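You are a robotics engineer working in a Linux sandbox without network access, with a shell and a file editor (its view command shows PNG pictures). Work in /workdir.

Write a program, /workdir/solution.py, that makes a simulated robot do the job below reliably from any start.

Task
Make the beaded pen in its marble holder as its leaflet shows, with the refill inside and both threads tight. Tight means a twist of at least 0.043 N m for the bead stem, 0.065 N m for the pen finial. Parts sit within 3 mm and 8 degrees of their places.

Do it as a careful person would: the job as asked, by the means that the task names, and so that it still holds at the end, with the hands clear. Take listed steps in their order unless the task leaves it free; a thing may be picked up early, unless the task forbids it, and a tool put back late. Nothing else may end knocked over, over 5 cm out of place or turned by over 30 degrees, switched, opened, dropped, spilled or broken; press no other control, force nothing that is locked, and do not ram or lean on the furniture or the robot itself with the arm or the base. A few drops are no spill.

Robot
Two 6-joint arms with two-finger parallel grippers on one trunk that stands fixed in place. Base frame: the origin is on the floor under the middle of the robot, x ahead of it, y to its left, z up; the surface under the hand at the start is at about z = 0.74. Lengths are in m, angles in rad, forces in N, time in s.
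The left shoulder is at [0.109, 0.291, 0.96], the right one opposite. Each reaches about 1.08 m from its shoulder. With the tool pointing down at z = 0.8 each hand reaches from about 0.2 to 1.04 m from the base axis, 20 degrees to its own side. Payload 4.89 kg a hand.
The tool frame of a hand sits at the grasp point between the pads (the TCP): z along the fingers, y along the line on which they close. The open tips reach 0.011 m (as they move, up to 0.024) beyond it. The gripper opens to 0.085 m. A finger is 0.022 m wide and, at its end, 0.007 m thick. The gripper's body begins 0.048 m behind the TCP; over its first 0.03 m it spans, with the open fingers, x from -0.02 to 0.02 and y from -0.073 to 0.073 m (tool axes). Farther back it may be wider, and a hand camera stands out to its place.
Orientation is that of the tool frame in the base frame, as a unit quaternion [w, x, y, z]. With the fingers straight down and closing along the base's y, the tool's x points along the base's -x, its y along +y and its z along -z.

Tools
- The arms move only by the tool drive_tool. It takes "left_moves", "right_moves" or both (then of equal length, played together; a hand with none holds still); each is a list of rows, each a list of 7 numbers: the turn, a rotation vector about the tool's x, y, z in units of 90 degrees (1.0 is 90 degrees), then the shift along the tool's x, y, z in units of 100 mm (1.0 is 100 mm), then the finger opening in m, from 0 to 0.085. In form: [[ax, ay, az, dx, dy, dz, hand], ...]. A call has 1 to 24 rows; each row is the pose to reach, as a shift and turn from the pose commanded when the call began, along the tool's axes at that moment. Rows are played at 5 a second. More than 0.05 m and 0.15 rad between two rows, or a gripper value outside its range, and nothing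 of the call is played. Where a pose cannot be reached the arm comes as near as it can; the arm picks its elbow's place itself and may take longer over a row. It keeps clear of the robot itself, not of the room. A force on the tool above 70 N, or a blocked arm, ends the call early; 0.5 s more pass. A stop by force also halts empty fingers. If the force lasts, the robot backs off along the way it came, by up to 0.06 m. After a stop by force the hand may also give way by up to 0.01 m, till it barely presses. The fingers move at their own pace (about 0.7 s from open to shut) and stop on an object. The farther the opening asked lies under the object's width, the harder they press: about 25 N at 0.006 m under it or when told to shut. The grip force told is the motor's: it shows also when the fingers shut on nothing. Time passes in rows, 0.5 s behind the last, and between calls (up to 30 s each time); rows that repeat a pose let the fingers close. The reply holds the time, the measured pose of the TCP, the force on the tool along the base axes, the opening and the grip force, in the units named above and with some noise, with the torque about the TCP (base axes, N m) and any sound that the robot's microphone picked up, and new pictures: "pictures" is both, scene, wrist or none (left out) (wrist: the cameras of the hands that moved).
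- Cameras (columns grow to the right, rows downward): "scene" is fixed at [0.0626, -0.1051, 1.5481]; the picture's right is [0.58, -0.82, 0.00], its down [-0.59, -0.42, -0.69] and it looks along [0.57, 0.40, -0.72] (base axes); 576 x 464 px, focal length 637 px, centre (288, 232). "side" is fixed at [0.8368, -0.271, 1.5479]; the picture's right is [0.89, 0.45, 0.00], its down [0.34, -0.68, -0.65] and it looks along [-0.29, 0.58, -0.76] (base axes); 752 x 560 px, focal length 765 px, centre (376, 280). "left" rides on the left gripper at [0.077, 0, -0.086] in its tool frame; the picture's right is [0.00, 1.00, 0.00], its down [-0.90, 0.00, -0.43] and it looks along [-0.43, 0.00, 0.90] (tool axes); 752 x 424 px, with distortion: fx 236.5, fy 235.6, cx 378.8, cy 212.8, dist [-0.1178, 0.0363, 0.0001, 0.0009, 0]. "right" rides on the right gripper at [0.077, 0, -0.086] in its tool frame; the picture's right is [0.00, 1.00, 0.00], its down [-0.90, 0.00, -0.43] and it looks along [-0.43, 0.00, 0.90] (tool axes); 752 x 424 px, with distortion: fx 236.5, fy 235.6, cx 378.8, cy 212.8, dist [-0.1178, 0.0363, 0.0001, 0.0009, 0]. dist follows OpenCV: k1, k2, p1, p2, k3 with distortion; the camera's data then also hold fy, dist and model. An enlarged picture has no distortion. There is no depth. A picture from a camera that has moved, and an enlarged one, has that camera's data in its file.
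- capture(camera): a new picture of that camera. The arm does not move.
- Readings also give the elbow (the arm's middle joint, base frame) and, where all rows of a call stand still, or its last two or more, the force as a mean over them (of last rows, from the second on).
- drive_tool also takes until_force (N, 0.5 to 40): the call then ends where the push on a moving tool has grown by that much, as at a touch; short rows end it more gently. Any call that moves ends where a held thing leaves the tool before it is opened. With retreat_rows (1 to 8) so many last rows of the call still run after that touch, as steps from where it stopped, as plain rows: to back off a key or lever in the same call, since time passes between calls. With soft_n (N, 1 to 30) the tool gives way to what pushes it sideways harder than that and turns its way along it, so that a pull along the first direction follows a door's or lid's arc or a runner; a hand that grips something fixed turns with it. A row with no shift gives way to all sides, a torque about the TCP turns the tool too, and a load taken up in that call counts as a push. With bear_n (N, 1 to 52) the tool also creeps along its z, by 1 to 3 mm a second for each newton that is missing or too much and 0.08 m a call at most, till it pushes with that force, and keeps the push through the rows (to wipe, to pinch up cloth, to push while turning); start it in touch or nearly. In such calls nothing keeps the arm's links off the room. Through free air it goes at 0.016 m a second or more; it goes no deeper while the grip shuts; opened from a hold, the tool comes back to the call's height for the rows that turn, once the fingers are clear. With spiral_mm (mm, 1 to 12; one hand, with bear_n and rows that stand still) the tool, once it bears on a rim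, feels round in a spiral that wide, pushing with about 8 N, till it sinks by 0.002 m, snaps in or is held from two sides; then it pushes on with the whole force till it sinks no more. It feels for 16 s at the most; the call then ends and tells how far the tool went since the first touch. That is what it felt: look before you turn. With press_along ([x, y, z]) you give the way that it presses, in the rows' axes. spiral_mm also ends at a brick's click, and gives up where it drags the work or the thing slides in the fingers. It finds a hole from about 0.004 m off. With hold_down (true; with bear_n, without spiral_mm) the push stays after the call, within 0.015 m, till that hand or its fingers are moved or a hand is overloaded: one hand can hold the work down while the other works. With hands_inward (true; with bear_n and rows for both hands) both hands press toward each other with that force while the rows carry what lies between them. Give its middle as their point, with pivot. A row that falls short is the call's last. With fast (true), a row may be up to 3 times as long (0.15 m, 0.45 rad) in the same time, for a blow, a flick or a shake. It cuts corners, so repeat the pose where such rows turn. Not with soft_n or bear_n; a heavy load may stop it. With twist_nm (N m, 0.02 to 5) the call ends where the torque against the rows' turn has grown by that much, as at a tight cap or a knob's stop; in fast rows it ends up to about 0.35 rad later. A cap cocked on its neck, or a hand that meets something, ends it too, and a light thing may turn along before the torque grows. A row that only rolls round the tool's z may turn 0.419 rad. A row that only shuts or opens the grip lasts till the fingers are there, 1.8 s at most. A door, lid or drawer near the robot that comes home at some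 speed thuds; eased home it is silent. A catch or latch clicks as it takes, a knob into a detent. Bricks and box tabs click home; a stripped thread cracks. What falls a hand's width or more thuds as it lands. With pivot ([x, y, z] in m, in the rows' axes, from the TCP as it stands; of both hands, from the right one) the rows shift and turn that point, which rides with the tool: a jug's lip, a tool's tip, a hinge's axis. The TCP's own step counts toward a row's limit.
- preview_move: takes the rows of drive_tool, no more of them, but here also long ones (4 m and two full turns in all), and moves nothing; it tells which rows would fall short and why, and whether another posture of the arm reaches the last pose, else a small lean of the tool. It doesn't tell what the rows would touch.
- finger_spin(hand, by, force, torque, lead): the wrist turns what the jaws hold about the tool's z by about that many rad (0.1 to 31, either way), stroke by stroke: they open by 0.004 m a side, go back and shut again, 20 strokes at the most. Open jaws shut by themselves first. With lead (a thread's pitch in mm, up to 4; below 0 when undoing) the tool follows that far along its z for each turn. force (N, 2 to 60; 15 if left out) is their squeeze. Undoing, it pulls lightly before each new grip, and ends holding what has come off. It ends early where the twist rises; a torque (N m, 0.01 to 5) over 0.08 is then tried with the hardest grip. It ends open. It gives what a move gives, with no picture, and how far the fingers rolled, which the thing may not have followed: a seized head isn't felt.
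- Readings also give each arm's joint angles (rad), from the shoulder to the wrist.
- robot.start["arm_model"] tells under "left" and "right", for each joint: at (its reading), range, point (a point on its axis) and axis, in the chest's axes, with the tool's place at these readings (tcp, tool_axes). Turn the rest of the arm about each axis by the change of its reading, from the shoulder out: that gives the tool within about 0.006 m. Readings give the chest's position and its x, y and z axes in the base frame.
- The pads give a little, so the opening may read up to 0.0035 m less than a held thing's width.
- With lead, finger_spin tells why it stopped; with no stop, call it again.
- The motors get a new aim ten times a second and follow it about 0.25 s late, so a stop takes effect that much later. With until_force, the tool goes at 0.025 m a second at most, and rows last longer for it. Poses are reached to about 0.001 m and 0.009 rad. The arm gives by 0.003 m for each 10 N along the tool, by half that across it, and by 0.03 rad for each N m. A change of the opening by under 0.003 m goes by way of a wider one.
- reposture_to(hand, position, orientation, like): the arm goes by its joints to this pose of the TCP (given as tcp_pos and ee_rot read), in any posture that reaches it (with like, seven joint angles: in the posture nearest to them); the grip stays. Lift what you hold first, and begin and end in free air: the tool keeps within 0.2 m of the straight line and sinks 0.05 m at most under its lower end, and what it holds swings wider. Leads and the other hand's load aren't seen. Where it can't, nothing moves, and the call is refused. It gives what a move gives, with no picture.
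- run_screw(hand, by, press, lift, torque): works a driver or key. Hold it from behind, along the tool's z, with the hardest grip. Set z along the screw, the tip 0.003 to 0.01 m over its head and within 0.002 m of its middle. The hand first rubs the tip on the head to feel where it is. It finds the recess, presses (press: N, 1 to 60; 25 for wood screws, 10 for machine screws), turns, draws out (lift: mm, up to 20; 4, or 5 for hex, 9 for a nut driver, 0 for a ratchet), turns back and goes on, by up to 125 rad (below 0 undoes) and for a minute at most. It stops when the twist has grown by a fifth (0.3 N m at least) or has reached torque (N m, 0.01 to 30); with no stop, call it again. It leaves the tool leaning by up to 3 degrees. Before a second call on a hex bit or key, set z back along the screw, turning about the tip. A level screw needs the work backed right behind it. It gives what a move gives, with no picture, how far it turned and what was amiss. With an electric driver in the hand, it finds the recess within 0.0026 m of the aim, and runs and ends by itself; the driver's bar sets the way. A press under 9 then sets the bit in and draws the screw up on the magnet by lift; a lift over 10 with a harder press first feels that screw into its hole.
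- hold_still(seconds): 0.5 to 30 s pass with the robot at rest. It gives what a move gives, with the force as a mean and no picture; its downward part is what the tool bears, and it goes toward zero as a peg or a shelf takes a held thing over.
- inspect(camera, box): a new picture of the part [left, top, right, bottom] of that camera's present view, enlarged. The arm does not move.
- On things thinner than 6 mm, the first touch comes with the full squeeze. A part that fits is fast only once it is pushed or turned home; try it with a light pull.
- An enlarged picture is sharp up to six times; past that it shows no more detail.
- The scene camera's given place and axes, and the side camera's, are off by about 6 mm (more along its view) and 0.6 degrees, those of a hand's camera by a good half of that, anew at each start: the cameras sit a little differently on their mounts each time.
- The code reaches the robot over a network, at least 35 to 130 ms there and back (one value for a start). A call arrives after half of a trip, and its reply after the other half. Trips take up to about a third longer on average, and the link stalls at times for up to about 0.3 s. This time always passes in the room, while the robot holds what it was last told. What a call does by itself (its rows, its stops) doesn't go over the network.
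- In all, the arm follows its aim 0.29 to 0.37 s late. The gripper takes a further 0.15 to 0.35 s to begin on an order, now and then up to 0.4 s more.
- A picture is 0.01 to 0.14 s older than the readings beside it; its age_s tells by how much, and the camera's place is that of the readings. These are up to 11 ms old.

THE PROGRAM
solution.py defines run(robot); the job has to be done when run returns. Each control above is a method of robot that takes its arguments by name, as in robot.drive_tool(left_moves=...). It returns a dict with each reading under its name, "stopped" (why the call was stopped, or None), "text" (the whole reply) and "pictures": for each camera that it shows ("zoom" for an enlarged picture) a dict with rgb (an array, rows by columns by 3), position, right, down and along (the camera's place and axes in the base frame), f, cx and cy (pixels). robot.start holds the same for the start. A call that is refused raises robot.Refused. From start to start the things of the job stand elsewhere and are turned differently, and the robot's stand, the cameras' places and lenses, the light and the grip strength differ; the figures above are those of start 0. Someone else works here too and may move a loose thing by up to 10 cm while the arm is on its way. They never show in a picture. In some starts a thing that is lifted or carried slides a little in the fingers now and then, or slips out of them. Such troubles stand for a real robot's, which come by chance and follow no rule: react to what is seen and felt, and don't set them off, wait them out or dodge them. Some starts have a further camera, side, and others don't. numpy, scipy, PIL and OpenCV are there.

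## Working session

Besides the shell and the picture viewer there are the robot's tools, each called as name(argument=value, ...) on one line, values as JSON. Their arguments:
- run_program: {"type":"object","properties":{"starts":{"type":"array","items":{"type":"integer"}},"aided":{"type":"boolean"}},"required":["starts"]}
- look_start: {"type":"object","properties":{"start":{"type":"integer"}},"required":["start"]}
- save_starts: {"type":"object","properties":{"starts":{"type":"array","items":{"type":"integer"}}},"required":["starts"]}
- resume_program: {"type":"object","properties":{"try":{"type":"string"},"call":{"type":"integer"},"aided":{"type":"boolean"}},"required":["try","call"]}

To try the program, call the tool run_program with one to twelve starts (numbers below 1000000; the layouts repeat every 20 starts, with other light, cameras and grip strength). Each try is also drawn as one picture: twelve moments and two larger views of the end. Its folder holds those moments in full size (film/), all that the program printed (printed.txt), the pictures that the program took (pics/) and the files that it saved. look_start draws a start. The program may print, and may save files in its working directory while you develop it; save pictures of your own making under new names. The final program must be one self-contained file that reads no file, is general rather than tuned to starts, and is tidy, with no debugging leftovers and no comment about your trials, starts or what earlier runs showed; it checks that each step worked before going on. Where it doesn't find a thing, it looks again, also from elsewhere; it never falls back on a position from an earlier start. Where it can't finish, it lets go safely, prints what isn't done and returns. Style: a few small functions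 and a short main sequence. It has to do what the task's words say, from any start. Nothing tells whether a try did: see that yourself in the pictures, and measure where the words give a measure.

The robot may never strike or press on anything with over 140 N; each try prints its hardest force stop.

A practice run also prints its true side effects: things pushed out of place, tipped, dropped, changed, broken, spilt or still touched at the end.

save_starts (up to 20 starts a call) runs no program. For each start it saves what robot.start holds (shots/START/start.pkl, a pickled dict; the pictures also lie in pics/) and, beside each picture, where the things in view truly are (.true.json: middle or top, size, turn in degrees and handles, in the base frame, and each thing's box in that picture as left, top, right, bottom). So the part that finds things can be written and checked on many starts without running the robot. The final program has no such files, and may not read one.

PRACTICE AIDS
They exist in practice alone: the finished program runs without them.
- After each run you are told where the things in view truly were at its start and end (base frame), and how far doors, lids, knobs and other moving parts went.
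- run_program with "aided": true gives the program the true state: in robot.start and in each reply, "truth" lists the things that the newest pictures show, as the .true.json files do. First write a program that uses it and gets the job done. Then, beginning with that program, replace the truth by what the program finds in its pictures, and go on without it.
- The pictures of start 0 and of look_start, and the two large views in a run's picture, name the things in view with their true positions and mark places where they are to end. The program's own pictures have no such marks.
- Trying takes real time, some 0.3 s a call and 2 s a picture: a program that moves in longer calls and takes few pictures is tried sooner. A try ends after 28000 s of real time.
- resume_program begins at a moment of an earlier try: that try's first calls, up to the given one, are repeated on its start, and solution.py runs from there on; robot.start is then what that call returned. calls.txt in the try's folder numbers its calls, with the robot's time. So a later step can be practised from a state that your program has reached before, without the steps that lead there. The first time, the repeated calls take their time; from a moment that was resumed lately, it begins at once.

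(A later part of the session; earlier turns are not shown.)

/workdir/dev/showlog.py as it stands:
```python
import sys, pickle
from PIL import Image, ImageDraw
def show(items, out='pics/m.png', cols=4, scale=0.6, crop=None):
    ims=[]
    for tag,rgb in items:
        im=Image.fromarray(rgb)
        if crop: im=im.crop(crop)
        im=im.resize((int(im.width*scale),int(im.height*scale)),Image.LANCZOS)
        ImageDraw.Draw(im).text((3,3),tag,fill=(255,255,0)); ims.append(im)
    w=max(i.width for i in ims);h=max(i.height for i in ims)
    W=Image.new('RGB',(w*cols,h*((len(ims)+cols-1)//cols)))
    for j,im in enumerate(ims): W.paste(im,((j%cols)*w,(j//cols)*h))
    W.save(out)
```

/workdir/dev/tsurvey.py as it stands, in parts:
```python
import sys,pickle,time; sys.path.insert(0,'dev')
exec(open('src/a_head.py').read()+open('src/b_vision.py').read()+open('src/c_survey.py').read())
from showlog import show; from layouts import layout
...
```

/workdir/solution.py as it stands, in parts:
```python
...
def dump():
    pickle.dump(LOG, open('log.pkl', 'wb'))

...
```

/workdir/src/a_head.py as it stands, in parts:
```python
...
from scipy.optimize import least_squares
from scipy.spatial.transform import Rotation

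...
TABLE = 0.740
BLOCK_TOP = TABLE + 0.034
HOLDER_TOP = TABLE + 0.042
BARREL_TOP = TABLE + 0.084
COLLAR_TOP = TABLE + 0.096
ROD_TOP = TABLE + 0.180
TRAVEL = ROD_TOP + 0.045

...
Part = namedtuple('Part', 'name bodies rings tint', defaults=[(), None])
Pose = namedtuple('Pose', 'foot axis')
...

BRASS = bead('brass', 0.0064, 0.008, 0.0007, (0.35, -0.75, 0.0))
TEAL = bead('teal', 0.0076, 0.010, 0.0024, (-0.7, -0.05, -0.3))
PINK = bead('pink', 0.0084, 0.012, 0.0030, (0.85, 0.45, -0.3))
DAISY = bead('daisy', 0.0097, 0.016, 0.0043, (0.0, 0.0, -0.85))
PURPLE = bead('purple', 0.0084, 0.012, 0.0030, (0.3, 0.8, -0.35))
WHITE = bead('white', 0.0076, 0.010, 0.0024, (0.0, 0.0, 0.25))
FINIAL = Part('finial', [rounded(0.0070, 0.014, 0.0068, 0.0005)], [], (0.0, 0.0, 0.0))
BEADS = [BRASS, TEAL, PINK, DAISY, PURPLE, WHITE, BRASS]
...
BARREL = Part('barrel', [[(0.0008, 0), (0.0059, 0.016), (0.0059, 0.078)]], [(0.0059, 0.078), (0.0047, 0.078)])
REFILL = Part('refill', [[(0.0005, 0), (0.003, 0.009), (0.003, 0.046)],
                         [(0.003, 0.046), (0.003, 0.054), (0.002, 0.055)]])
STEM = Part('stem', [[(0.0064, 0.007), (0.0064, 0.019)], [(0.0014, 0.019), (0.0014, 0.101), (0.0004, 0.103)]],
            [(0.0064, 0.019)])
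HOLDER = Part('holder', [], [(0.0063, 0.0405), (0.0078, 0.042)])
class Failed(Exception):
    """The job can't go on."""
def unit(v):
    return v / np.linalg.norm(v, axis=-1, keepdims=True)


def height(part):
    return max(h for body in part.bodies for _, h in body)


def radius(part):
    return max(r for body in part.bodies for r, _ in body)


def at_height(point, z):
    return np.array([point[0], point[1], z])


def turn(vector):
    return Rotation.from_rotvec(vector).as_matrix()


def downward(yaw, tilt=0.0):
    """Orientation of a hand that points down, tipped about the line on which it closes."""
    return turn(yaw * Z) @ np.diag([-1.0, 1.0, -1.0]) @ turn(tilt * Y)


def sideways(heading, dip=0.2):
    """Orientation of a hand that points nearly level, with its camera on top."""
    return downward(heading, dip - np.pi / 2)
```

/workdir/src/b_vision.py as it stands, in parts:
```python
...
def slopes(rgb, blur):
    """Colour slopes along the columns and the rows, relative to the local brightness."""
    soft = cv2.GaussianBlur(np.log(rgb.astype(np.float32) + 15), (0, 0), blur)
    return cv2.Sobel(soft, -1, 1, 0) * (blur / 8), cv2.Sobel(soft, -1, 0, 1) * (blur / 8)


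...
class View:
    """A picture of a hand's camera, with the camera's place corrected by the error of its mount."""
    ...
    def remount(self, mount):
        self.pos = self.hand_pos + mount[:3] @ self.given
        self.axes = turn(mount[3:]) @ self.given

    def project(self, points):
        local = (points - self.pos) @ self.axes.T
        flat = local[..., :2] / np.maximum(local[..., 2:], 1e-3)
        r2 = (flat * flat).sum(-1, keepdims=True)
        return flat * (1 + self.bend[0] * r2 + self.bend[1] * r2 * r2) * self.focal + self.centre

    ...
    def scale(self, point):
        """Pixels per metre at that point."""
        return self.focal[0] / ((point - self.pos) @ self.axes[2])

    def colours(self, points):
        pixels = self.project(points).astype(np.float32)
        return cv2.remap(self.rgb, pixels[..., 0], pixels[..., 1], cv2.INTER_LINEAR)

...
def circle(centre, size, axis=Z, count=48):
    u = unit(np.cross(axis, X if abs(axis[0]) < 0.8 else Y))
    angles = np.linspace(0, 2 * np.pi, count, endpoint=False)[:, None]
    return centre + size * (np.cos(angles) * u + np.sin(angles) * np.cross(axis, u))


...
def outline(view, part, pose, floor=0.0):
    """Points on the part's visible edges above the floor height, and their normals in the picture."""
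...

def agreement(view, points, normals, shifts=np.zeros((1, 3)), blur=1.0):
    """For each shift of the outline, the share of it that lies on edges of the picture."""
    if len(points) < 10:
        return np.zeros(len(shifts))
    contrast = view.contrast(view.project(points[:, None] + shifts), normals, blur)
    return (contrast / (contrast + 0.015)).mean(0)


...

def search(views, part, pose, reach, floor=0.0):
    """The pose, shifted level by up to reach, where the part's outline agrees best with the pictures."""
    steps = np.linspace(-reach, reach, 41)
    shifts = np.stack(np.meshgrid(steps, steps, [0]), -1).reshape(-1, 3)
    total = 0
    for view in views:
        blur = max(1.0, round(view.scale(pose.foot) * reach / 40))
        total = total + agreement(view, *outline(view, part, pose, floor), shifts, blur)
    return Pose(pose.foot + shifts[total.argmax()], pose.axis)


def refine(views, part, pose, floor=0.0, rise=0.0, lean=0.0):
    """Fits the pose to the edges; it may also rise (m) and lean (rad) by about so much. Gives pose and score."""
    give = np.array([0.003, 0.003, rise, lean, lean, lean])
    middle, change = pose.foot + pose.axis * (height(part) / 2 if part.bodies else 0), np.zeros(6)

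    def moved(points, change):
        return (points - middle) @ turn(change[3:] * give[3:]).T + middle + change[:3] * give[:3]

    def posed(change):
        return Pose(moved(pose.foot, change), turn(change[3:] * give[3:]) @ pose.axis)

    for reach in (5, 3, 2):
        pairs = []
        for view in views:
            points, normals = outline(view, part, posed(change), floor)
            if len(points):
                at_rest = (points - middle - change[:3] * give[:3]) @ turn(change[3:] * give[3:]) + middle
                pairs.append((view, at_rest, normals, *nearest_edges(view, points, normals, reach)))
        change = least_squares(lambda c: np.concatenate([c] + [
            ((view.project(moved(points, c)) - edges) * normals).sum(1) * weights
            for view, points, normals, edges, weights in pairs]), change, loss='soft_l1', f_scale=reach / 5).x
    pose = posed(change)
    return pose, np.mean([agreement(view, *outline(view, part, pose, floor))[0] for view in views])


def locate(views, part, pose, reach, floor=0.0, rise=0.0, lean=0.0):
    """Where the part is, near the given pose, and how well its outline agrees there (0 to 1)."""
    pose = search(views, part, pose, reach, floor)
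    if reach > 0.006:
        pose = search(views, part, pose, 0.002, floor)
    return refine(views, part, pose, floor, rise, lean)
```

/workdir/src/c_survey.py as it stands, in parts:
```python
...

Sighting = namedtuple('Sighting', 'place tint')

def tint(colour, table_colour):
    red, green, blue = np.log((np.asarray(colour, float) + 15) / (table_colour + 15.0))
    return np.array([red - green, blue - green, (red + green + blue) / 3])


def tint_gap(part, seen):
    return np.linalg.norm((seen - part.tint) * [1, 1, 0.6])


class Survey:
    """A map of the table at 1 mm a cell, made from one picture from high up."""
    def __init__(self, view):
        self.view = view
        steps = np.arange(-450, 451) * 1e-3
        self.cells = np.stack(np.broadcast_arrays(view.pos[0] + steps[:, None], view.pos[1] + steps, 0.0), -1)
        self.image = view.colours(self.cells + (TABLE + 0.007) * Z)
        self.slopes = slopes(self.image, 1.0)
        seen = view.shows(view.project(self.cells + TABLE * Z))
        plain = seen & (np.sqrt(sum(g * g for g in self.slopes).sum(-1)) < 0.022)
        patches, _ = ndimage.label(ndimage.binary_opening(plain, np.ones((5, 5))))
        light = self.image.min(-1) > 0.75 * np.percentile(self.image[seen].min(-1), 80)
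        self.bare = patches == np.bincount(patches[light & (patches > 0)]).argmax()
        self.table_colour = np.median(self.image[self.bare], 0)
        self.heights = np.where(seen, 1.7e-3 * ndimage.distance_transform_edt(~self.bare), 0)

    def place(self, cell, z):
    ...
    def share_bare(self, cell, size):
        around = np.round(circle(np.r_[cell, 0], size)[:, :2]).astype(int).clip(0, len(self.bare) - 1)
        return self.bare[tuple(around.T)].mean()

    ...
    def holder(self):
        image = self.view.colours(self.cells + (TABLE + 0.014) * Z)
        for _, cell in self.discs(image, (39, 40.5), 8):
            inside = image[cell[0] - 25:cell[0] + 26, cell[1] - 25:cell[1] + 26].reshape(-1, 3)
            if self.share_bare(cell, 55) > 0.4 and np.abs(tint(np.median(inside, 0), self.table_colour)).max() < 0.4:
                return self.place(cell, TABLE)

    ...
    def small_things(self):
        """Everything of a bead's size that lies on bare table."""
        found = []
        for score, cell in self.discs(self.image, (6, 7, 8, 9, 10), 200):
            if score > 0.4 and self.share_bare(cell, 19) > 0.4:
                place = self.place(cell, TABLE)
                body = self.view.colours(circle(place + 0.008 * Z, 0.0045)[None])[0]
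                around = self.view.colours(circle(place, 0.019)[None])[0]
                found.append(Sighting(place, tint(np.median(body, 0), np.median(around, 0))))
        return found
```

View /workdir/pics/m.png

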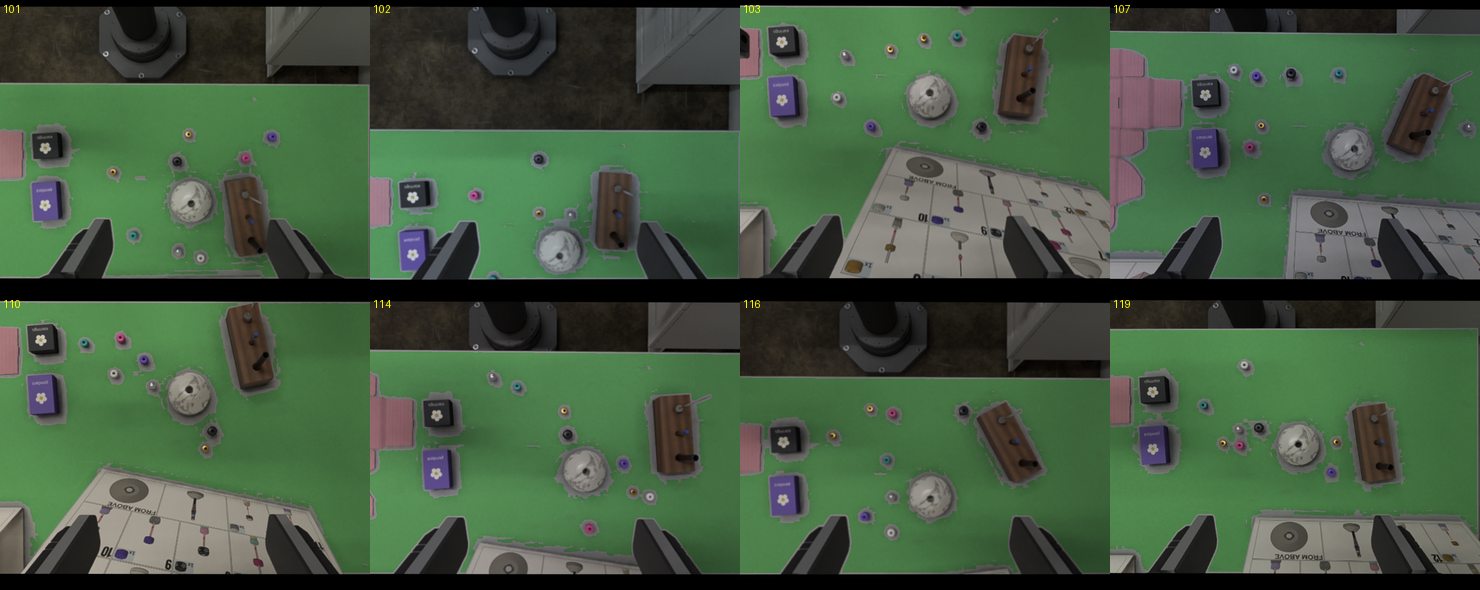

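```bash
cd /workdir && python3 - <<'E'
import re
p='src/a_head.py'; s=open(p).read()
s=s.replace("(0.35, -0.75, 0.0)","(0.18, -0.48, -0.1)").replace("(-0.7, -0.05, -0.3)","(-0.62, 0.0, -0.4)").replace("(0.85, 0.45, -0.3)","(0.73, 0.43, -0.15)")
s=s.replace("(0.0, 0.0, -0.85)","(0.0, 0.05, -0.8)").replace("(0.3, 0.8, -0.35)","(0.21, 0.69, -0.3)").replace("(0.0, 0.0, 0.25))","(0.0, 0.0, 0.3))").replace("[], (0.0, 0.0, 0.0))","[], (0.0, 0.0, -0.15))")
s=s.replace("""def sideways(heading, dip=0.2):
    \"\"\"Orientation of a hand that points nearly level, with its camera on top.\"\"\"
    return downward(heading, dip - np.pi / 2)


""","")
s=s.replace("HOLDER_TOP = TABLE + 0.042\n","PEN_HINGE = TABLE + 0.031\nHOLDER_TOP = TABLE + 0.042\n")
open(p,'w').write(s)
p='src/b_vision.py'; s=open(p).read()
s=s.replace('''def agreement(view, points, normals, shifts=np.zeros((1, 3)), blur=1.0):''','''def agreement(view, points, normals, shifts=0.0, blur=1.0):''')
s=s.replace('''    if len(points) < 10:
        return np.zeros(len(shifts))
    contrast = view.contrast(view.project(points[:, None] + shifts), normals, blur)
    return (contrast / (contrast + 0.015)).mean(0)''','''    if len(points) < 10:
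        return np.zeros(1)
    contrast = view.contrast(view.project(points[:, None] + shifts), normals, blur)
    return (contrast / (contrast + 0.015)).mean(0)''')
a=s.index('def search('); b=s.index('def refine(')
s=s[:a]+'''def search(views, part, pose, reach, floor=0.0, hinge=None):
    """The pose within reach where the part's outline agrees best with the pictures.

    The part is shifted level or, given the height of a hinge, leant so that its top shifts.
    """
    steps = np.linspace(-reach, reach, 41)
    shifts = np.stack(np.meshgrid(steps, steps, [0]), -1).reshape(-1, 3)
    top = pose.foot + height(part) * pose.axis

    def share(z):
        return np.ones_like(z) if hinge is None else (z - hinge) / (top[2] - hinge)

    total = 0
    for view in views:
        points, normals = outline(view, part, pose, floor)
        blur = max(1.0, round(view.scale(top) * reach / 40))
        total = total + agreement(view, points, normals, share(points[:, 2:, None]) * shifts, blur)
    foot = pose.foot + share(pose.foot[2]) * shifts[total.argmax()]
    return Pose(foot, unit(top + shifts[total.argmax()] - foot))


'''+s[b:]
s=s.replace("(height(part) / 2 if part.bodies else 0)","height(part) / 2")
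a=s.index('def locate(')
s=s[:a]+'''def locate(views, part, pose, reach, floor=0.0, hinge=None, rise=0.0, lean=0.0):
    """Where the part is, near the given pose, and how well its outline agrees there (0 to 1)."""
    pose = search(views, part, pose, reach, floor, hinge)
    if reach > 0.004:
        pose = search(views, part, pose, 0.002, floor, hinge)
    return refine(views, part, pose, floor, rise, lean)


'''
open(p,'w').write(s)
p='src/a_head.py'; s=open(p).read()
s=s.replace("    return max(h for body in part.bodies for _, h in body)","    return max(h for body in (*part.bodies, part.rings) for _, h in body)").replace("    return max(r for body in part.bodies for r, _ in body)","    return max(r for body in (*part.bodies, part.rings) for r, _ in body)")
open(p,'w').write(s)
p='src/c_survey.py'; s=open(p).read()
s=s.replace("Sighting = namedtuple('Sighting', 'place tint')","Sighting = namedtuple('Sighting', 'place tint merit')")
s=s.replace("        self.slopes = slopes(self.image, 1.0)\n","").replace("sum(g * g for g in self.slopes)","sum(g * g for g in slopes(self.image, 1.0))")
s=s.replace("        self.heights = np.where(seen, 1.7e-3 * ndimage.distance_transform_edt(~self.bare), 0)\n","        self.depth = np.where(seen, 1e-3 * ndimage.distance_transform_edt(seen & ~self.bare), 0)\n        self.sightings = self.small_things()\n")
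s=s.replace("""            if score > 0.4 and self.share_bare(cell, 19) > 0.4:""","""            share = self.share_bare(cell, 23)
            if score > 0.5 and share > 0.3:""").replace("np.median(around, 0))))","np.median(around, 0)), score + 0.6 * share))")
s+='''    def take(self, part):
        """The place of the likeliest sighting of the part, which is struck off."""
        def doubt(sighting):
            return 2 * tint_gap(part, sighting.tint) - sighting.merit

        self.sightings.sort(key=doubt)
        if self.sightings and doubt(self.sightings[0]) < -0.35:
            return self.sightings.pop(0).place

    def freest_yaw(self, place, pen):
        """The hand's yaw that leaves most room round the fingers, the gripper and the camera at that place."""
        cells, depth = self.cells[::2, ::2, :2], self.depth[::2, ::2]
        away = np.linalg.norm(cells - place[:2], axis=-1)
        low = np.r_[cells[(depth > 0.005) & (away > 0.014) & (away < 0.07)], [pen[:2]]]
        tall = np.r_[cells[(depth > 0.045) & (away < 0.16)], [pen[:2]]]
        fingers = [(x, y, 0) for x in (-0.012, 0, 0.012) for y in (-0.028, -0.018, 0.018, 0.028)] + [(0.022, 0, 0)]
        gripper = [(x, y, 0) for x in (-0.02, 0.02) for y in np.linspace(-0.07, 0.07, 9)]
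        camera = [(x, y, 0) for x in np.linspace(0.03, 0.1, 5) for y in (-0.025, 0, 0.025)]

        def room(shape, yaw, things):
            return cdist((place + np.array(shape) @ downward(yaw).T)[:, :2], things).min()

        def merit(yaw):
            return min(room(fingers, yaw, low) / 0.012, room(gripper + camera, yaw, tall) / 0.035, 1) - 0.05 * abs(yaw)

        return max(np.linspace(-2.4, 2.4, 33), key=merit)


'''
s=s.replace("        return found\n\n\n","        return found\n\n")
open(p,'w').write(s)
p='src/a_head.py'; s=open(p).read()
s=s.replace("from scipy.spatial.transform","from scipy.spatial.distance import cdist\nfrom scipy.spatial.transform")
open(p,'w').write(s)
E
cat > src/d_hand.py <<'E'
# ---------------------------------------------------------------- a hand

class Slipped(Exception):
    """The part has left the fingers."""


class Hand:
    """One arm. It keeps track of the pose that it was last told, since rows count from there."""

    def __init__(self, robot, side):
        self.robot, self.side = robot, side
        self.read(robot.start)
        self.aim = self.pos, self.rot
        self.yaw = np.arctan2(-self.rot[0, 1], self.rot[1, 1])
        self.tilt = np.arctan2(self.rot[2, 0], -self.rot[2, 2])
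        self.opening, self.held = 0.085, None
        picture = robot.start['pictures'][side]
        lever = np.array([picture['right'], picture['down'], picture['along']]) @ (picture['position'] - self.pos)
        self.mount = np.r_[lever, 0, 0, 0]
        self.wide_view = View(picture, self.pos, self.rot, self.mount)

    def read(self, reply):
        w, x, y, z = reply[self.side + '_ee_rot']
        self.pos, self.rot = np.array(reply[self.side + '_tcp_pos']), Rotation.from_quat([x, y, z, w]).as_matrix()
        self.width = reply[self.side + '_gripper_width']
        return reply

    def drive(self, poses, pure_roll=False, **limits):
        """Plays poses as rows; tells whether the call ran to its end."""
        pos, rot = self.aim
        rows = [[*Rotation.from_matrix(rot.T @ r).as_rotvec() / (np.pi / 2), *rot.T @ (p - pos) * 10, self.opening]
                for p, r in poses]
        rows = np.round(rows, 6).tolist()
        reply = self.read(self.robot.drive_tool(**{self.side + '_moves': rows}, **limits))
        pos, rot = poses[-1]
        trust = 1.0 if reply['stopped'] else 0.4
        self.aim = (pos + trust * (self.pos - pos),
                    rot @ turn(trust * Rotation.from_matrix(rot.T @ self.rot).as_rotvec()))
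        if reply['stopped']:
            self.yaw += Rotation.from_matrix(self.rot @ downward(self.yaw, self.tilt).T).as_rotvec()[2]
        if self.held and self.width < 0.0015:
            self.held = None
            raise Slipped
        return not reply['stopped']

    def move(self, pos=None, yaw=None, tilt=None, opening=None, step=0.045, **limits):
        """Goes in a straight line; tells whether it got there."""
        self.opening = self.opening if opening is None else opening
        start = np.r_[self.aim[0], self.yaw, self.tilt]
        goal = np.r_[start[:3] if pos is None else pos, self.yaw if yaw is None else yaw,
                     self.tilt if tilt is None else tilt]
        count = int(max(np.linalg.norm(goal[:3] - start[:3]) / step, np.linalg.norm(goal[3:] - start[3:]) / 0.13)) + 1
        way = np.linspace(start, goal, count + 1)[1:]
        for leg in np.array_split(way, (count + 21) // 22):
            self.yaw, self.tilt = leg[-1, 3:]
            if not self.drive([(row[:3], downward(*row[3:])) for row in leg], **limits):
                return False
        return True

    def go(self, pos=None, yaw=None, tilt=None, opening=None, step=0.045):
        """A move through free air."""
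        if not self.move(pos, yaw, tilt, opening, step):
            raise Failed(f'the {self.side} hand was stopped on its way')

    def travel(self, pos, yaw=None, tilt=0.0, opening=None):
        """Goes to pos over the top of everything on the table."""
        if self.pos[2] < TRAVEL - 0.008:
            self.go(at_height(self.aim[0], TRAVEL))
        self.go(at_height(pos, max(pos[2], TRAVEL)), yaw, tilt, opening)
        if pos[2] < TRAVEL:
            self.go(pos)

    def roll(self, yaw, sink=0.0, pace=0.41, **limits):
        """Rolls about the tool's own axis to that yaw and sinks meanwhile; tells whether it got there."""
        (pos, rot), angle = self.aim, self.yaw - yaw
        shares = np.linspace(0, 1, int(abs(angle) / pace) + 2)[1:]
        self.yaw = yaw
        return self.drive([(pos + share * sink * rot[:, 2], rot @ turn(share * angle * Z)) for share in shares], **limits)

    def grip(self, opening):
        self.opening = opening
        self.drive([self.aim])

    def release(self):
        self.held = None
        self.grip(OPEN)

    def to_world(self, pose):
        return Pose(self.pos + self.rot @ pose.foot, self.rot @ pose.axis)

    def to_tool(self, pose):
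        return Pose(self.rot.T @ (pose.foot - self.pos), self.rot.T @ pose.axis)

    def picture(self, box):
        reply = self.read(self.robot.inspect(camera=self.side, box=[int(round(edge)) for edge in box]))
        return View(reply['pictures']['zoom'], self.pos, self.rot, self.mount)

    def look(self, *points, margin=0.015):
        """An enlarged picture that shows these points with a margin round them."""
        wide = self.wide_view
        around = np.array([p + margin * way for p in points for way in (X, -X, Y, -Y)])
        pixels = wide.project((around - self.pos) @ self.rot @ wide.hand_rot.T + wide.hand_pos)
        size = np.array(wide.rgb.shape[1::-1])
        half = size / 2 * np.clip((np.ptp(pixels, axis=0) / size).max(), 1 / 6, 1)
        middle = np.clip((pixels.min(0) + pixels.max(0)) / 2, half, size - half)
        return self.picture([*middle - half, *middle + half])


E
sed -i 's/^TRAVEL = ROD_TOP + 0.045/TRAVEL = ROD_TOP + 0.045\nOPEN = 0.03/' src/a_head.py
cat > src/e_job.py <<'E'
# ---------------------------------------------------------------- finding and fetching

class Bench:
    """The two hands, and what is known of the table and of the pen so far."""

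    def __init__(self, robot):
        self.robot, self.left, self.right = robot, Hand(robot, 'left'), Hand(robot, 'right')
        self.survey = self.holder = self.block = None
        self.stack = []


def look_over_table(bench, attempt):
    """Maps the table from high up, from another place at each attempt."""
    middle = np.array([0.70, 0.27, 0]) if bench.holder is None else bench.holder
    dx, dy = [(0.03, 0.02), (0.08, 0.14), (-0.05, -0.08), (-0.08, 0.14), (0.08, -0.08)][attempt % 5]
    bench.left.travel(at_height(middle + [dx, dy, 0], TABLE + 0.37), 0.0, 0.22)
    bench.survey = Survey(bench.left.picture([141, 0, 611, 240]))


def sight_holder(hand, place, reach):
    view = hand.look(at_height(place, HOLDER_TOP), margin=0.01 + reach)
    pose, score = locate([view], HOLDER, Pose(place, Z), reach)
    return view, pose.foot, score


def find_holder(bench):
    for attempt in range(5):
        look_over_table(bench, attempt)
        place = bench.survey.holder()
        if place is not None:
            bench.left.travel(at_height(place, TRAVEL), 0.0)
            _, place, score = sight_holder(bench.left, place, 0.012)
            if score > 0.4:
                bench.holder = place
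                return
    raise Failed('the holder is not found')


def calibrate(bench):
    """Finds the error of the left camera's mount from views of the holder's bore at several yaws and heights."""
    hand, marks = bench.left, []
    for z, yaw in ((TRAVEL, 0.0), (TRAVEL, 1.6), (BARREL_TOP, 1.6), (BARREL_TOP, 0.0), (BARREL_TOP, -1.6)):
        if abs(hand.pos[2] - z) > 0.01:
            hand.go(at_height(bench.holder, z), opening=OPEN)
        if hand.yaw != yaw:
            hand.roll(yaw)
        view, place, score = sight_holder(hand, bench.holder, 0.008)
        if score < 0.4:
            return False
        marks.append((view, view.project(at_height(place, HOLDER_TOP))))
    spread = np.array([0.002] * 3 + [0.005] * 3)

    def misses(x):
        for view, _ in marks:
            view.remount(hand.mount + x[:6] * spread)
        bore = at_height(bench.holder + np.r_[x[6:], 0] * 1e-3, HOLDER_TOP)
        return np.concatenate([x[:6]] + [(view.project(bore) - pixel) / view.scale(bore) / 2e-4 for view, pixel in marks])

    fit = least_squares(misses, np.zeros(8))
    if np.abs(fit.fun[6:]).max() > 5:
        return False
    hand.mount = hand.mount + fit.x[:6] * spread
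    bench.holder = bench.holder + np.r_[fit.x[6:], 0] * 1e-3
    return True


def seen_tint(view, part, pose):
    body = view.colours(circle(pose.foot + 0.9 * height(part) * pose.axis, 0.65 * radius(part), pose.axis)[None])[0]
    around = view.colours(circle(at_height(pose.foot, TABLE), 0.02)[None])[0]
    return tint(np.median(body, 0), np.median(around, 0))


def is_part(view, part, pose, score):
    """Whether what was fitted there is this part: it has the outline and, if it is a small one, the colour."""
    return score > 0.4 and (part.tint is None or tint_gap(part, seen_tint(view, part, pose)) < 0.4)


def take(hand, part, pose, yaw, looks, grip_z, floor=0.0):
    """Comes down on an upright part, finding it anew from each of the heights in looks, and grips it."""
    hand.travel(at_height(pose.foot, looks[0]), yaw, opening=OPEN)
    for z, reach in zip(looks, (0.014, 0.005)):
        if z != looks[0] and not hand.move(at_height(pose.foot, z), **({'until_force': 3} if floor else {})):
            return False
        view = hand.look(at_height(pose.foot, max(floor, TABLE)), pose.foot + height(part) * Z, margin=0.012 + reach)
        pose, score = locate([view], part, Pose(pose.foot, Z), reach, floor, lean=0.02 if floor else 0)
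        if not is_part(view, part, pose, score):
            return False
    grip = pose.foot + pose.axis * (min(grip_z - 0.012, pose.foot[2] + height(part)) - pose.foot[2])
    if not hand.move(at_height(grip, grip_z), step=0.008, until_force=4):
        return False
    hand.grip(0.0)
    if hand.width < 0.0015:
        hand.release()
        return False
    held = hand.to_tool(pose)
    hand.held = Pose(held.foot * [1, 0, 1], unit(held.axis * [1, 0, 1]))
    hand.go(hand.aim[0] + 0.035 * Z, step=0.012)
    return True


def fetch_from_block(bench, part):
    slot, foot, grip_z = {'stem': (-1, 0.027, 0.120), 'refill': (0, 0.010, 0.073), 'barrel': (1, 0.004, 0.086)}[part.name]
    for attempt in range(6):
        if attempt:
            look_over_table(bench, attempt - 1)
        block = bench.survey.block()
        if block:
            middle, row = block
            pose = Pose(at_height(middle + 0.045 * slot * row, TABLE + foot), Z)
            yaw = np.arctan2(row[1], row[0]) - np.copysign(0.4, row[1])
            if take(bench.left, part, pose, yaw, (TABLE + 0.168, TABLE + grip_z), TABLE + grip_z, BLOCK_TOP):
                return
    raise Failed(f'the {part.name} is not found')


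def fetch_from_table(bench, part):
    for attempt in range(6):
        if attempt:
            look_over_table(bench, attempt - 1)
        for _ in range(2 if attempt else 1):
            place = bench.survey.take(part)
            if place is None:
                break
            yaw = bench.survey.freest_yaw(place, bench.holder)
            if take(bench.left, part, Pose(place, Z), yaw, (TRAVEL, TABLE + 0.05), TABLE + 0.026):
                return
    raise Failed(f'the {part.name} is not found')


# ---------------------------------------------------------------- putting parts on

def raised(part, by):
    return Part(part.name, [[(r, h + by) for r, h in body] for body in part.bodies], [(r, h + by) for r, h in part.rings])


def stack_top(bench):
    return COLLAR_TOP + sum(height(part) for part in bench.stack)


def pen_model(bench):
    """The bare rod and what it rises from, over a foot on the table."""
    top = stack_top(bench) - TABLE
    below = raised(bench.stack[-1], top - height(bench.stack[-1])) if bench.stack else raised(
        Part('collar', STEM.bodies[:1], STEM.rings), top - 0.019)
    rod = [(0.0014, top), (0.0014, ROD_TOP - TABLE - 0.002), (0.0004, ROD_TOP - TABLE)]
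    return Part('pen', below.bodies + [rod], below.rings)


STANDING_BARREL = raised(BARREL, BARREL_TOP - TABLE - height(BARREL))


def top_of(part, pose):
    return pose.foot + height(part) * pose.axis


def sight_target(bench, part, target, yaws, gap):
    """Hovers with the part over the target, and finds both: the target's top and axis, and the part in the hand."""
    hand = bench.left
    for attempt in range(3):
        if attempt:
            find_holder(bench)
        top = bench.holder + height(target) * Z
        hover = top + (gap + hand.held.foot[2]) * Z
        hand.travel(hover, yaws[0])
        views = []
        for yaw in yaws:
            if yaw != hand.yaw:
                hand.roll(yaw)
            lowest = at_height(top, stack_top(bench) - 0.012 if target.name == 'pen' else top[2] - 0.01)
            views.append(hand.look(lowest, top, top + (gap + min(height(part), 0.03)) * Z, margin=0.013))
        if target is HOLDER:
            pose, score = locate(views, target, Pose(bench.holder, Z), 0.006)
        else:
            pose, score = locate(views, target, Pose(bench.holder, Z), 0.008 if target.name == 'pen' else 0.004,
                                 HOLDER_TOP, PEN_HINGE, lean=0.01)
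        if score > 0.35:
            held, score = locate(views[-1:], part, hand.to_world(hand.held), 0.003, lean=0.02)
            hand.held = hand.to_tool(held)
            return Pose(top_of(target, pose), pose.axis)
    raise Failed(f'the {target.name} is not found')


def lower_into(hand, mouth, depth, force):
    """Lowers the held part's foot along the mouth's axis, by that depth at most; gives how deep it went."""
    for _ in range(3):
        hand.go(mouth.foot + 0.003 * mouth.axis - downward(hand.yaw, hand.tilt) @ hand.held.foot, step=0.015)
        if np.linalg.norm(np.cross(hand.to_world(hand.held).foot - mouth.foot, mouth.axis)) < 0.0007:
            break
    hand.move(mouth.foot - depth * mouth.axis - downward(hand.yaw, hand.tilt) @ hand.held.foot, step=0.004, until_force=force)
    return (mouth.foot - hand.to_world(hand.held).foot) @ mouth.axis


def bring(bench, part, target, yaws, gap, depth, enough, force):
    """Sets the held part into or onto the target, trying anew while it stops short of enough depth."""
    for _ in range(4):
        mouth = sight_target(bench, part, target, yaws, gap)
        reached = lower_into(bench.left, mouth, depth, force)
        if reached > enough:
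            return mouth
        bench.left.go(bench.left.aim[0] + (max(reached, 0) + gap) * Z, step=0.01)
    raise Failed(f'the {part.name} does not go on the {target.name}')


def let_go_and_rise(hand, z):
    hand.release()
    hand.go(at_height(hand.aim[0], z), step=0.03)


def stand_barrel(bench):
    hand = bench.left
    fetch_from_block(bench, BARREL)
    bring(bench, BARREL, HOLDER, [hand.yaw], 0.02, 0.039, 0.032, 8)
    let_go_and_rise(hand, BARREL_TOP + 0.04)
    view = hand.look(at_height(bench.holder, HOLDER_TOP), at_height(bench.holder, BARREL_TOP))
    return locate([view], STANDING_BARREL, Pose(bench.holder, Z), 0.004, HOLDER_TOP, PEN_HINGE, lean=0.01)[1] > 0.4


def drop_in_refill(bench):
    hand = bench.left
    fetch_from_block(bench, REFILL)
    mouth = bring(bench, REFILL, STANDING_BARREL, [hand.yaw], 0.02, hand.held.foot[2] - 0.026, 0.025, 3)
    let_go_and_rise(hand, BARREL_TOP + 0.1)
    view = hand.look(mouth.foot)
    return True


def thread_bead(bench, part):
    hand = bench.left
    fetch_from_table(bench, part)
    first = np.clip(hand.yaw, -1.3, 1.3)
    depth = min(ROD_TOP - stack_top(bench) - 0.001, hand.held.foot[2] + 0.042)
    mouth = bring(bench, part, pen_model(bench), [first, first - np.copysign(1.4, first)], 0.019, depth, 0.007, 3)
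    let_go_and_rise(hand, TRAVEL)
    bench.stack.append(part)
    view = hand.look(at_height(mouth.foot, stack_top(bench) - 0.015), mouth.foot)
    pose, score = locate([view], pen_model(bench), Pose(bench.holder, Z), 0.008, HOLDER_TOP, PEN_HINGE, lean=0.01)
    return True


# ---------------------------------------------------------------- the threads

PARK, PARK_YAW, LEVEL = np.array([0.56, -0.22, 1.0]), 0.35, 0.2 - np.pi / 2


def park_right_hand(bench):
    """Turns the right hand level, out of the left one's way."""
    hand = bench.right
    x, y, z, w = Rotation.from_matrix(downward(PARK_YAW, LEVEL)).as_quat().tolist()
    hand.read(bench.robot.reposture_to(hand='right', position=PARK.tolist(), orientation=[w, x, y, z],
                                       like=[0.05, 0.1, 0, 2.2, 0.5, -1.4, 0]))
    hand.aim, hand.yaw, hand.tilt = (hand.pos, hand.rot), PARK_YAW, LEVEL


def heading_to_pen(bench):
    return np.arctan2(bench.holder[1] + 0.42, bench.holder[0] - 0.06)


def hold_barrel(bench):
    hand, yaw = bench.right, heading_to_pen(bench)
    ahead = downward(yaw, LEVEL)[:, 2]
    grip = at_height(bench.holder, TABLE + 0.063) - 0.01 * ahead
    hand.go(grip - 0.1 * ahead + 0.04 * Z, yaw, opening=0.04)
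    hand.go(grip - 0.045 * ahead)
    if not hand.move(grip, step=0.01, until_force=4):
        raise Failed('the right hand does not get round the barrel')
    hand.go(grip)
    hand.grip(0.0)
    if not 0.008 < hand.width < 0.014:
        raise Failed('the right hand does not hold the barrel')


def free_barrel(bench):
    hand = bench.right
    hand.grip(0.04)
    hand.go(hand.aim[0] - 0.07 * hand.rot[:, 2], step=0.02)
    hand.go(PARK, PARK_YAW)


def twist(bench, count=4):
    """The torque on the pen's threads, as both wrists feel it."""
    felt = []
    for _ in range(count):
        reply = bench.robot.hold_still(seconds=0.5)
        for hand, sign in ((bench.left, 1), (bench.right, -1)):
            lever = bench.holder - hand.pos
            felt.append(sign * (reply[hand.side + '_ft_torque'][2] - np.cross(lever, reply[hand.side + '_mean force'])[2]))
    return np.mean(felt)


def screw_in_stem(bench):
    hand = bench.left
    fetch_from_block(bench, STEM)
    hand.go(at_height(hand.aim[0], TRAVEL))
    hold_barrel(bench)
    mouth = bring(bench, STEM, STANDING_BARREL, [heading_to_pen(bench) + 1.5], 0.025, 0.006, 0.002, 3)
    for stroke in range(5):
        if stroke:
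            hand.grip(0.012)
            hand.roll(2.5)
            hand.grip(0.0)
        hand.roll(-2.5, sink=0.0008 if stroke < 4 else 0)
        hand.held = None
    hand.release()
    collar = at_height(mouth.foot, COLLAR_TOP - 0.0055)
    hand.go(at_height(hand.aim[0], TRAVEL))
    hand.roll(0.0)

    def at_collar(yaw):
        return collar - 0.017 * downward(yaw, -0.5)[:, 2]

    yaw = heading_to_pen(bench) - 1.2
    hand.go(at_height(at_collar(yaw), TRAVEL), yaw, -0.5, opening=0.024)
    hand.go(at_collar(yaw) + 0.03 * Z)
    hand.move(at_collar(yaw), step=0.008, until_force=3)
    hand.grip(0.0)
    for _ in range(8):
        yaw -= 0.14
        hand.move(at_collar(yaw), yaw)
        if twist(bench, 2) > 0.07 and twist(bench) > 0.07:
            break
    hand.grip(0.024)
    hand.go(at_height(hand.aim[0], TRAVEL), step=0.03)
    free_barrel(bench)
    return True


def screw_on_finial(bench):
    hand = bench.left
    fetch_from_table(bench, FINIAL)
    hand.go(at_height(hand.aim[0], TRAVEL))
    hand.go(at_height(bench.holder, TRAVEL), 1.0)
    hold_barrel(bench)
    mouth = bring(bench, FINIAL, pen_model(bench), [1.0, 2.4], 0.019, 0.008, 0.0005, 3)
    return True


def run(robot):
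    bench = Bench(robot)
    try:
        park_right_hand(bench)
        for _ in range(3):
            find_holder(bench)
            if calibrate(bench):
                break
        look_over_table(bench, 0)
        stand_barrel(bench)
        drop_in_refill(bench)
        screw_in_stem(bench)
        for part in BEADS:
            thread_bead(bench, part)
        screw_on_finial(bench)
    except Failed as error:
        print('Not done:', error)
E
cat > src/z_dev.py <<'E'


# ================================================================ development logging
import pickle as _pickle, sys as _sys, traceback as _tb, time as _time
np.set_printoptions(precision=1, suppress=True, linewidth=200)
_LOG, _FITS, _T, _OUT = [], [], [0.0], []
def _p(*a):
    _OUT.append('%6.1f ' % _T[0] + ' '.join(str(x) for x in a))
class _Spy:
    def __init__(self, robot):
        self._r, self.Refused, self.n = robot, robot.Refused, 0
        self.start = dict(robot.start)
        if 'left' not in self.start.get('pictures', {}) or 'right' not in self.start.get('pictures', {}):
            self.start['pictures'] = {s: robot.capture(camera=s)['pictures'][s] for s in ('left', 'right')}
    def __getattr__(self, name):
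        f = getattr(self._r, name)
        def call(**kw):
            r = f(**kw); self.n += 1; self.last = r
            _T[0] = r.get('time', _T[0])
            extra = [l for l in r['text'].split('\n') if 'sound' in l.lower() or 'heard' in l.lower()]
            if name not in ('inspect', 'capture'):
                side = 'right' if 'right_moves' in kw or kw.get('hand') == 'right' else 'left'
                _p('   #%d' % self.n, name[:5], side[0], len(kw.get(side + '_moves', [])), np.array(r[side + '_tcp_pos']) * 1000, 'F', r[side + '_force'], 'Tz', r['left_ft_torque'][2], r['right_ft_torque'][2], 'w', r[side + '_gripper_width'], 'g', r[side + '_grasp_force'], (r['stopped'] or '')[:110], *extra)
            return r
        return call
_picture = Hand.picture
def _pic(self, box):
    v = _picture(self, box); r = self.robot.last; p = dict(r['pictures']['zoom'])
    p['rgb'] = cv2.imencode('.png', p['rgb'])[1]
    v.n = len(_LOG); v.truth = r.get('truth', [])
    _LOG.append(dict(pic=p, pos=self.pos, rot=self.rot, mount=self.mount.copy(), truth=v.truth, call=self.robot.n, by=_sys._getframe(2).f_code.co_name, width=self.width))
    return v
Hand.picture = _pic
_locate = locate
def locate(views, part, pose, reach, *a, **k):
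    out, score = _locate(views, part, pose, reach, *a, **k)
    _FITS.append(dict(views=[v.n for v in views], part=tuple(part), guess=tuple(pose), reach=reach, a=a, k=k, out=tuple(out), score=score, by=_sys._getframe(1).f_code.co_name))
    key = 'stem' if part.name == 'pen' else part.name.split()[0]
    T = sorted((t for t in views[-1].truth if key in t['name']), key=lambda t: np.linalg.norm(t['centre'][:2] - out.foot[:2]))
    _p('FIT', len(_FITS) - 1, 'pic', [v.n for v in views], part.name, 'score %.2f' % score, 'moved', (out.foot - pose.foot) * 1000, 'foot', out.foot * 1000, 'top', (out.foot + height(part) * out.axis) * 1000, 'lean %.1f' % np.degrees(np.arccos(min(1, abs(out.axis[2])))),
       *(['truth', T[0]['centre'], T[0].get('tilt'), T[0].get('foot_top_z')] if T else []))
    return out, score
def _trace(name):
    f = globals()[name]
    def g(*a, **k):
        r = f(*a, **k)
        _p('<' + name, *[x.name for x in a if isinstance(x, Part)], '->', np.round(r, 4).tolist() if isinstance(r, (float, np.ndarray)) else r if isinstance(r, (bool, np.bool_)) else '')
        return r
    globals()[name] = g
for _n in ('calibrate', 'seen_tint', 'take', 'lower_into', 'twist', 'look_over_table', 'stand_barrel', 'drop_in_refill', 'screw_in_stem', 'thread_bead', 'screw_on_finial', *globals().get('_MORE', ())):
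    if _n in globals(): _trace(_n)
_Bench = Bench
def Bench(robot):
    global _B
    _B = _Bench(robot)
    return _B
_run = run
def run(robot):
    t0 = _time.time()
    try:
        globals().get('_main', _run)(_Spy(robot))
    except Exception:
        _p(_tb.format_exc()); print(_tb.format_exc()[-1200:])
    finally:
        _p('mount', _B.left.mount * 1000, 'holder', _B.holder)
        open('trace.txt', 'w').write('\n'.join(_OUT) + '\n')
        _pickle.dump(dict(pics=_LOG, fits=_FITS), open('log.pkl', 'wb'))
        print('sim %.0f s, real %.0f s, %d pictures' % (_T[0], _time.time() - t0, len(_LOG)))
E
cat > build.sh <<'E'
#!/bin/bash
# usage: build.sh [final | extra.py]
cd /workdir
if [ "$1" = final ]; then cat src/[a-y]_*.py > solution.py; else cat src/[a-y]_*.py $1 src/z_dev.py > solution.py; fi
python3 -c "import ast;ast.parse(open('solution.py').read())" && wc -l solution.py
E
chmod +x build.sh; ./build.sh; python3 -c "import solution"; python3 -m pyflakes solution.py 2>&1 | head; python3 dev/tsurvey.py | grep -v false | head -30
```

```text
886 solution.py
python3.13: No module named pyflakes
101 6.0s holder [738.1 230.6 740. ] block (array([763.1, 335.6, 774. ]), array([0.99, 0.16, 0.  ])) [[0.762, 0.337, 0.777]]
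   missed []
102 6.6s holder [835.7 231.  740. ] block (array([752.7, 333. , 774. ]), array([ 1.  , -0.05, -0.  ])) [[0.754, 0.334, 0.777]]
   missed [('purple clay bead', [0.887, 0.478, 0.746]), ('white clay bead', [0.917, 0.186, 0.745]), ('brass spacer bead', [0.821, 0.041, 0.744])]
103 5.5s holder [530.4 229.5 740. ] block (array([497.4, 400.5, 774. ]), array([ 0.99, -0.14, -0.  ])) [[0.499, 0.406, 0.777]]
   missed [('pink clay bead', [0.344, 0.299, 0.746])]
107 6.5s holder [635.9 331.4 740. ] block (array([569.9, 454.4, 774. ]), array([ 0.92, -0.4 , -0.  ])) [[0.567, 0.459, 0.777]]
   missed []
110 6.8s holder [532.7 229.4 740. ] block (array([446.7, 342.4, 774. ]), array([0.98, 0.21, 0.  ])) [[0.447, 0.346, 0.777]]
   missed [('brass spacer bead', [0.331, 0.372, 0.744])]
114 6.8s holder [687.2 279.  740. ] block (array([616.2, 444. , 774. ]), array([1.  , 0.07, 0.  ])) [[0.613, 0.451, 0.777]]
   missed []
116 7.0s holder [738.  232.3 740. ] block (array([634. , 380.3, 774. ]), array([0.88, 0.47, 0.  ])) [[0.629, 0.381, 0.777]]
   missed []
119 6.9s holder [637.5 231.2 740. ] block (array([634.5, 371.2, 774. ]), array([0.99, 0.15, 0.  ])) [[0.632, 0.378, 0.777]]
   missed []
daisy clay bead 8 [-0.    0.05 -0.79  2.73] [-0.02  0.03 -0.95  1.04] [ 0.01  0.06 -0.43  4.74]
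white clay bead 7 [-0.   -0.01  0.31  3.45] [-0.01 -0.03  0.28  2.62] [ 0.01 -0.    0.35  4.84]
brass spacer bead 14 [ 0.16 -0.43 -0.09  2.96] [ 0.09 -0.47 -0.46  0.67] [ 0.19 -0.36  0.2   4.84]
purple clay bead 7 [ 0.21  0.69 -0.29  3.42] [ 0.2   0.65 -0.39  1.63] [ 0.22  0.71 -0.18  5.64]
teal clay bead 8 [-0.62 -0.01 -0.44  3.68] [-0.69 -0.03 -0.63  0.64] [-0.42  0.   -0.32  7.57]
pink clay bead 7 [ 0.73  0.43 -0.14  2.7 ] [ 0.6   0.33 -0.34  0.3 ] [ 0.8   0.49 -0.04  4.39]
pen finial 8 [ 0.01 -0.01 -0.21  4.31] [-0.01 -0.01 -0.43  1.02] [ 0.02 -0.   -0.01  6.47]
```

```bash
cd /workdir && cat > /tmp/s.py <<'E'
import sys,pickle,time; sys.path.insert(0,'dev'); sys.path.insert(0,'.')
import solution as S; from solution import *
locate=S._locate
def mk(l):
    p=l['pic']; G=Rotation.from_matrix([p['right'],p['down'],p['along']]).as_matrix()
    return View(p,l['pos'],l['rot'],np.r_[G@(p['position']-l['pos']),0,0,0])
L={l['tag']:mk(l) for f in ('004','009') for l in pickle.load(open(f'runs/{f}_start0/log.pkl','rb'))}
def t(tags,part,foot,reach,*a,**k):
    t0=time.time(); p,s=locate([L[x] for x in tags],part,Pose(np.array(foot),Z),reach,*a,**k); print(tags,part.name,p.foot*1000,(p.foot+height(part)*p.axis)*1000,'%.2f %.1fs'%(s,time.time()-t0)); return p
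T = {'brass1': (0.622, 0.105,BRASS), 'teal': (0.721, 0.248,TEAL), 'pink': (0.599, 0.034,PINK), 'daisy': (0.718, 0.092,DAISY), 'purple': (0.668, 0.126,PURPLE), 'white': (0.479, 0.246,WHITE),  'finial': (0.541, 0.265,FINIAL)}
for n,(x,y,p) in T.items():
    q=t([n+' look'],p,[x+.003,y-.003,.74],.005); print('    ',S.__dict__['seen_tint'](L[n+' look'],p,q).round(2).tolist())
t(['finial look'],WHITE,[.541,.265,.74],.005); t(['white look'],FINIAL,[.479,.246,.74],.005)
t(['pen barrel open'],BARREL,[.694,.39,.744],.005,BLOCK_TOP,lean=.02)
t(['ink refill open'],REFILL,[.647,.383,.75],.005,BLOCK_TOP,lean=.02)
t(['bead stem open'],STEM,[.603,.37,.767],.005,BLOCK_TOP,lean=.02)
t(['barrel in'],STANDING_BARREL,[.636,.229,.74],.004,HOLDER_TOP,PEN_HINGE,lean=.01)
t(['barrel in'],HOLDER,[.64,.225,.74],.012)
class B: stack=[]
t(['brass1 over'],pen_model(B),[.636,.229,.74],.008,HOLDER_TOP,PEN_HINGE,lean=.01)
t(['brass1 over','brass1 over90'],pen_model(B),[.6355,.2295,.74],.008,HOLDER_TOP,PEN_HINGE,lean=.01)
B.stack=[BRASS,TEAL]
for tags in (['pink over'],['pink over90'],['pink over','pink over90'],['white over','white over90']):
    t(tags,pen_model(B),[.6355,.2295,.74],.008,HOLDER_TOP,PEN_HINGE,lean=.01)
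for n,(x,y,p) in T.items():
    if n!='finial': v=L[n+' over']; q=t([n+' over'],p,v.hand_pos-[0,0,.026],.003,lean=.02); print('     ',(q.foot-v.hand_pos)*1000)
E
python3 /tmp/s.py
```

```text
['brass1 look'] brass bead [622.9 103.8 740. ] [622.9 103.8 748. ] 0.89 0.3s
     [0.23, -0.71, -0.33]
['teal look'] teal bead [721.7 247.2 740. ] [721.7 247.2 750. ] 0.88 0.3s
     [-0.71, -0.02, -0.41]
['pink look'] pink bead [599.3  32.7 740. ] [599.3  32.7 752. ] 0.92 0.2s
     [0.71, 0.42, -0.37]
['daisy look'] daisy bead [719.   91.2 740. ] [719.   91.2 756. ] 0.85 0.2s
     [0.01, 0.04, -1.06]
['purple look'] purple bead [669.1 125.2 740. ] [669.1 125.2 752. ] 0.90 0.2s
     [0.22, 0.73, -0.38]
['white look'] white bead [479.8 244.9 740. ] [479.8 244.9 750. ] 0.92 0.2s
     [-0.01, -0.03, 0.03]
['finial look'] finial [541.8 264.5 740. ] [541.8 264.5 754. ] 0.84 0.1s
     [0.01, -0.02, -0.07]
['finial look'] white bead [541.7 264.8 740. ] [541.7 264.8 750. ] 0.64 0.2s
['white look'] finial [480.  245.4 740. ] [480.  245.4 754. ] 0.65 0.1s
['pen barrel open'] barrel [692.6 393.1 744. ] [692.  393.3 822. ] 0.88 0.2s
['ink refill open'] refill [648.5 379.5 750. ] [649.5 380.7 805. ] 0.84 0.2s
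['bead stem open'] stem [605.8 367.7 767. ] [604.7 367.8 870. ] 0.81 0.2s
['barrel in'] barrel [636.3 228.5 740. ] [636. 229. 824.] 0.91 0.1s
['barrel in'] holder [636.8 229.1 740. ] [636.8 229.1 782. ] 0.58 0.1s
['brass1 over'] pen [636.8 227.  740. ] [636.  229.2 920. ] 0.69 0.2s
['brass1 over', 'brass1 over90'] pen [635.1 227.1 740. ] [637.5 229.2 920. ] 0.51 0.3s
['pink over'] pen [635.4 229.3 740. ] [633.4 229.7 920. ] 0.54 0.3s
['pink over90'] pen [637.3 230.  740. ] [633.9 233.2 919.9] 0.67 0.3s
['pink over', 'pink over90'] pen [636.4 230.2 740. ] [634.2 229.6 920. ] 0.42 0.5s
['white over', 'white over90'] pen [636.8 228.7 740. ] [634.2 230.  920. ] 0.48 0.5s
['brass1 over'] brass bead [637.  228.6 931.9] [636.9 228.8 939.9] 0.83 0.1s
      [  1.   -0.9 -26. ]
['teal over'] teal bead [637.4 226.7 931.2] [637.5 226.6 941.2] 0.88 0.1s
      [  0.3  -0.9 -26. ]
['pink over'] pink bead [635.4 228.5 929.7] [635.5 228.6 941.7] 0.89 0.1s
      [ -1.1  -1.1 -26. ]
['daisy over'] daisy bead [634.5 229.3 932.9] [634.5 229.4 948.9] 0.88 0.2s
      [  1.5  -0.9 -26. ]
['purple over'] purple bead [636.2 229.9 930.8] [636.2 229.9 942.8] 0.90 0.2s
      [  1.5  -0.8 -26. ]
['white over'] white bead [634.3 227.3 929.8] [634.6 227.5 939.8] 0.80 0.2s
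      [ -0.4  -1.  -26. ]
```

```bash
cd /workdir && sed -i 's/return score > 0.4 and (part.tint/return score > 0.62 and (part.tint/' src/e_job.py && ./build.sh
```

```text
886 solution.py
```

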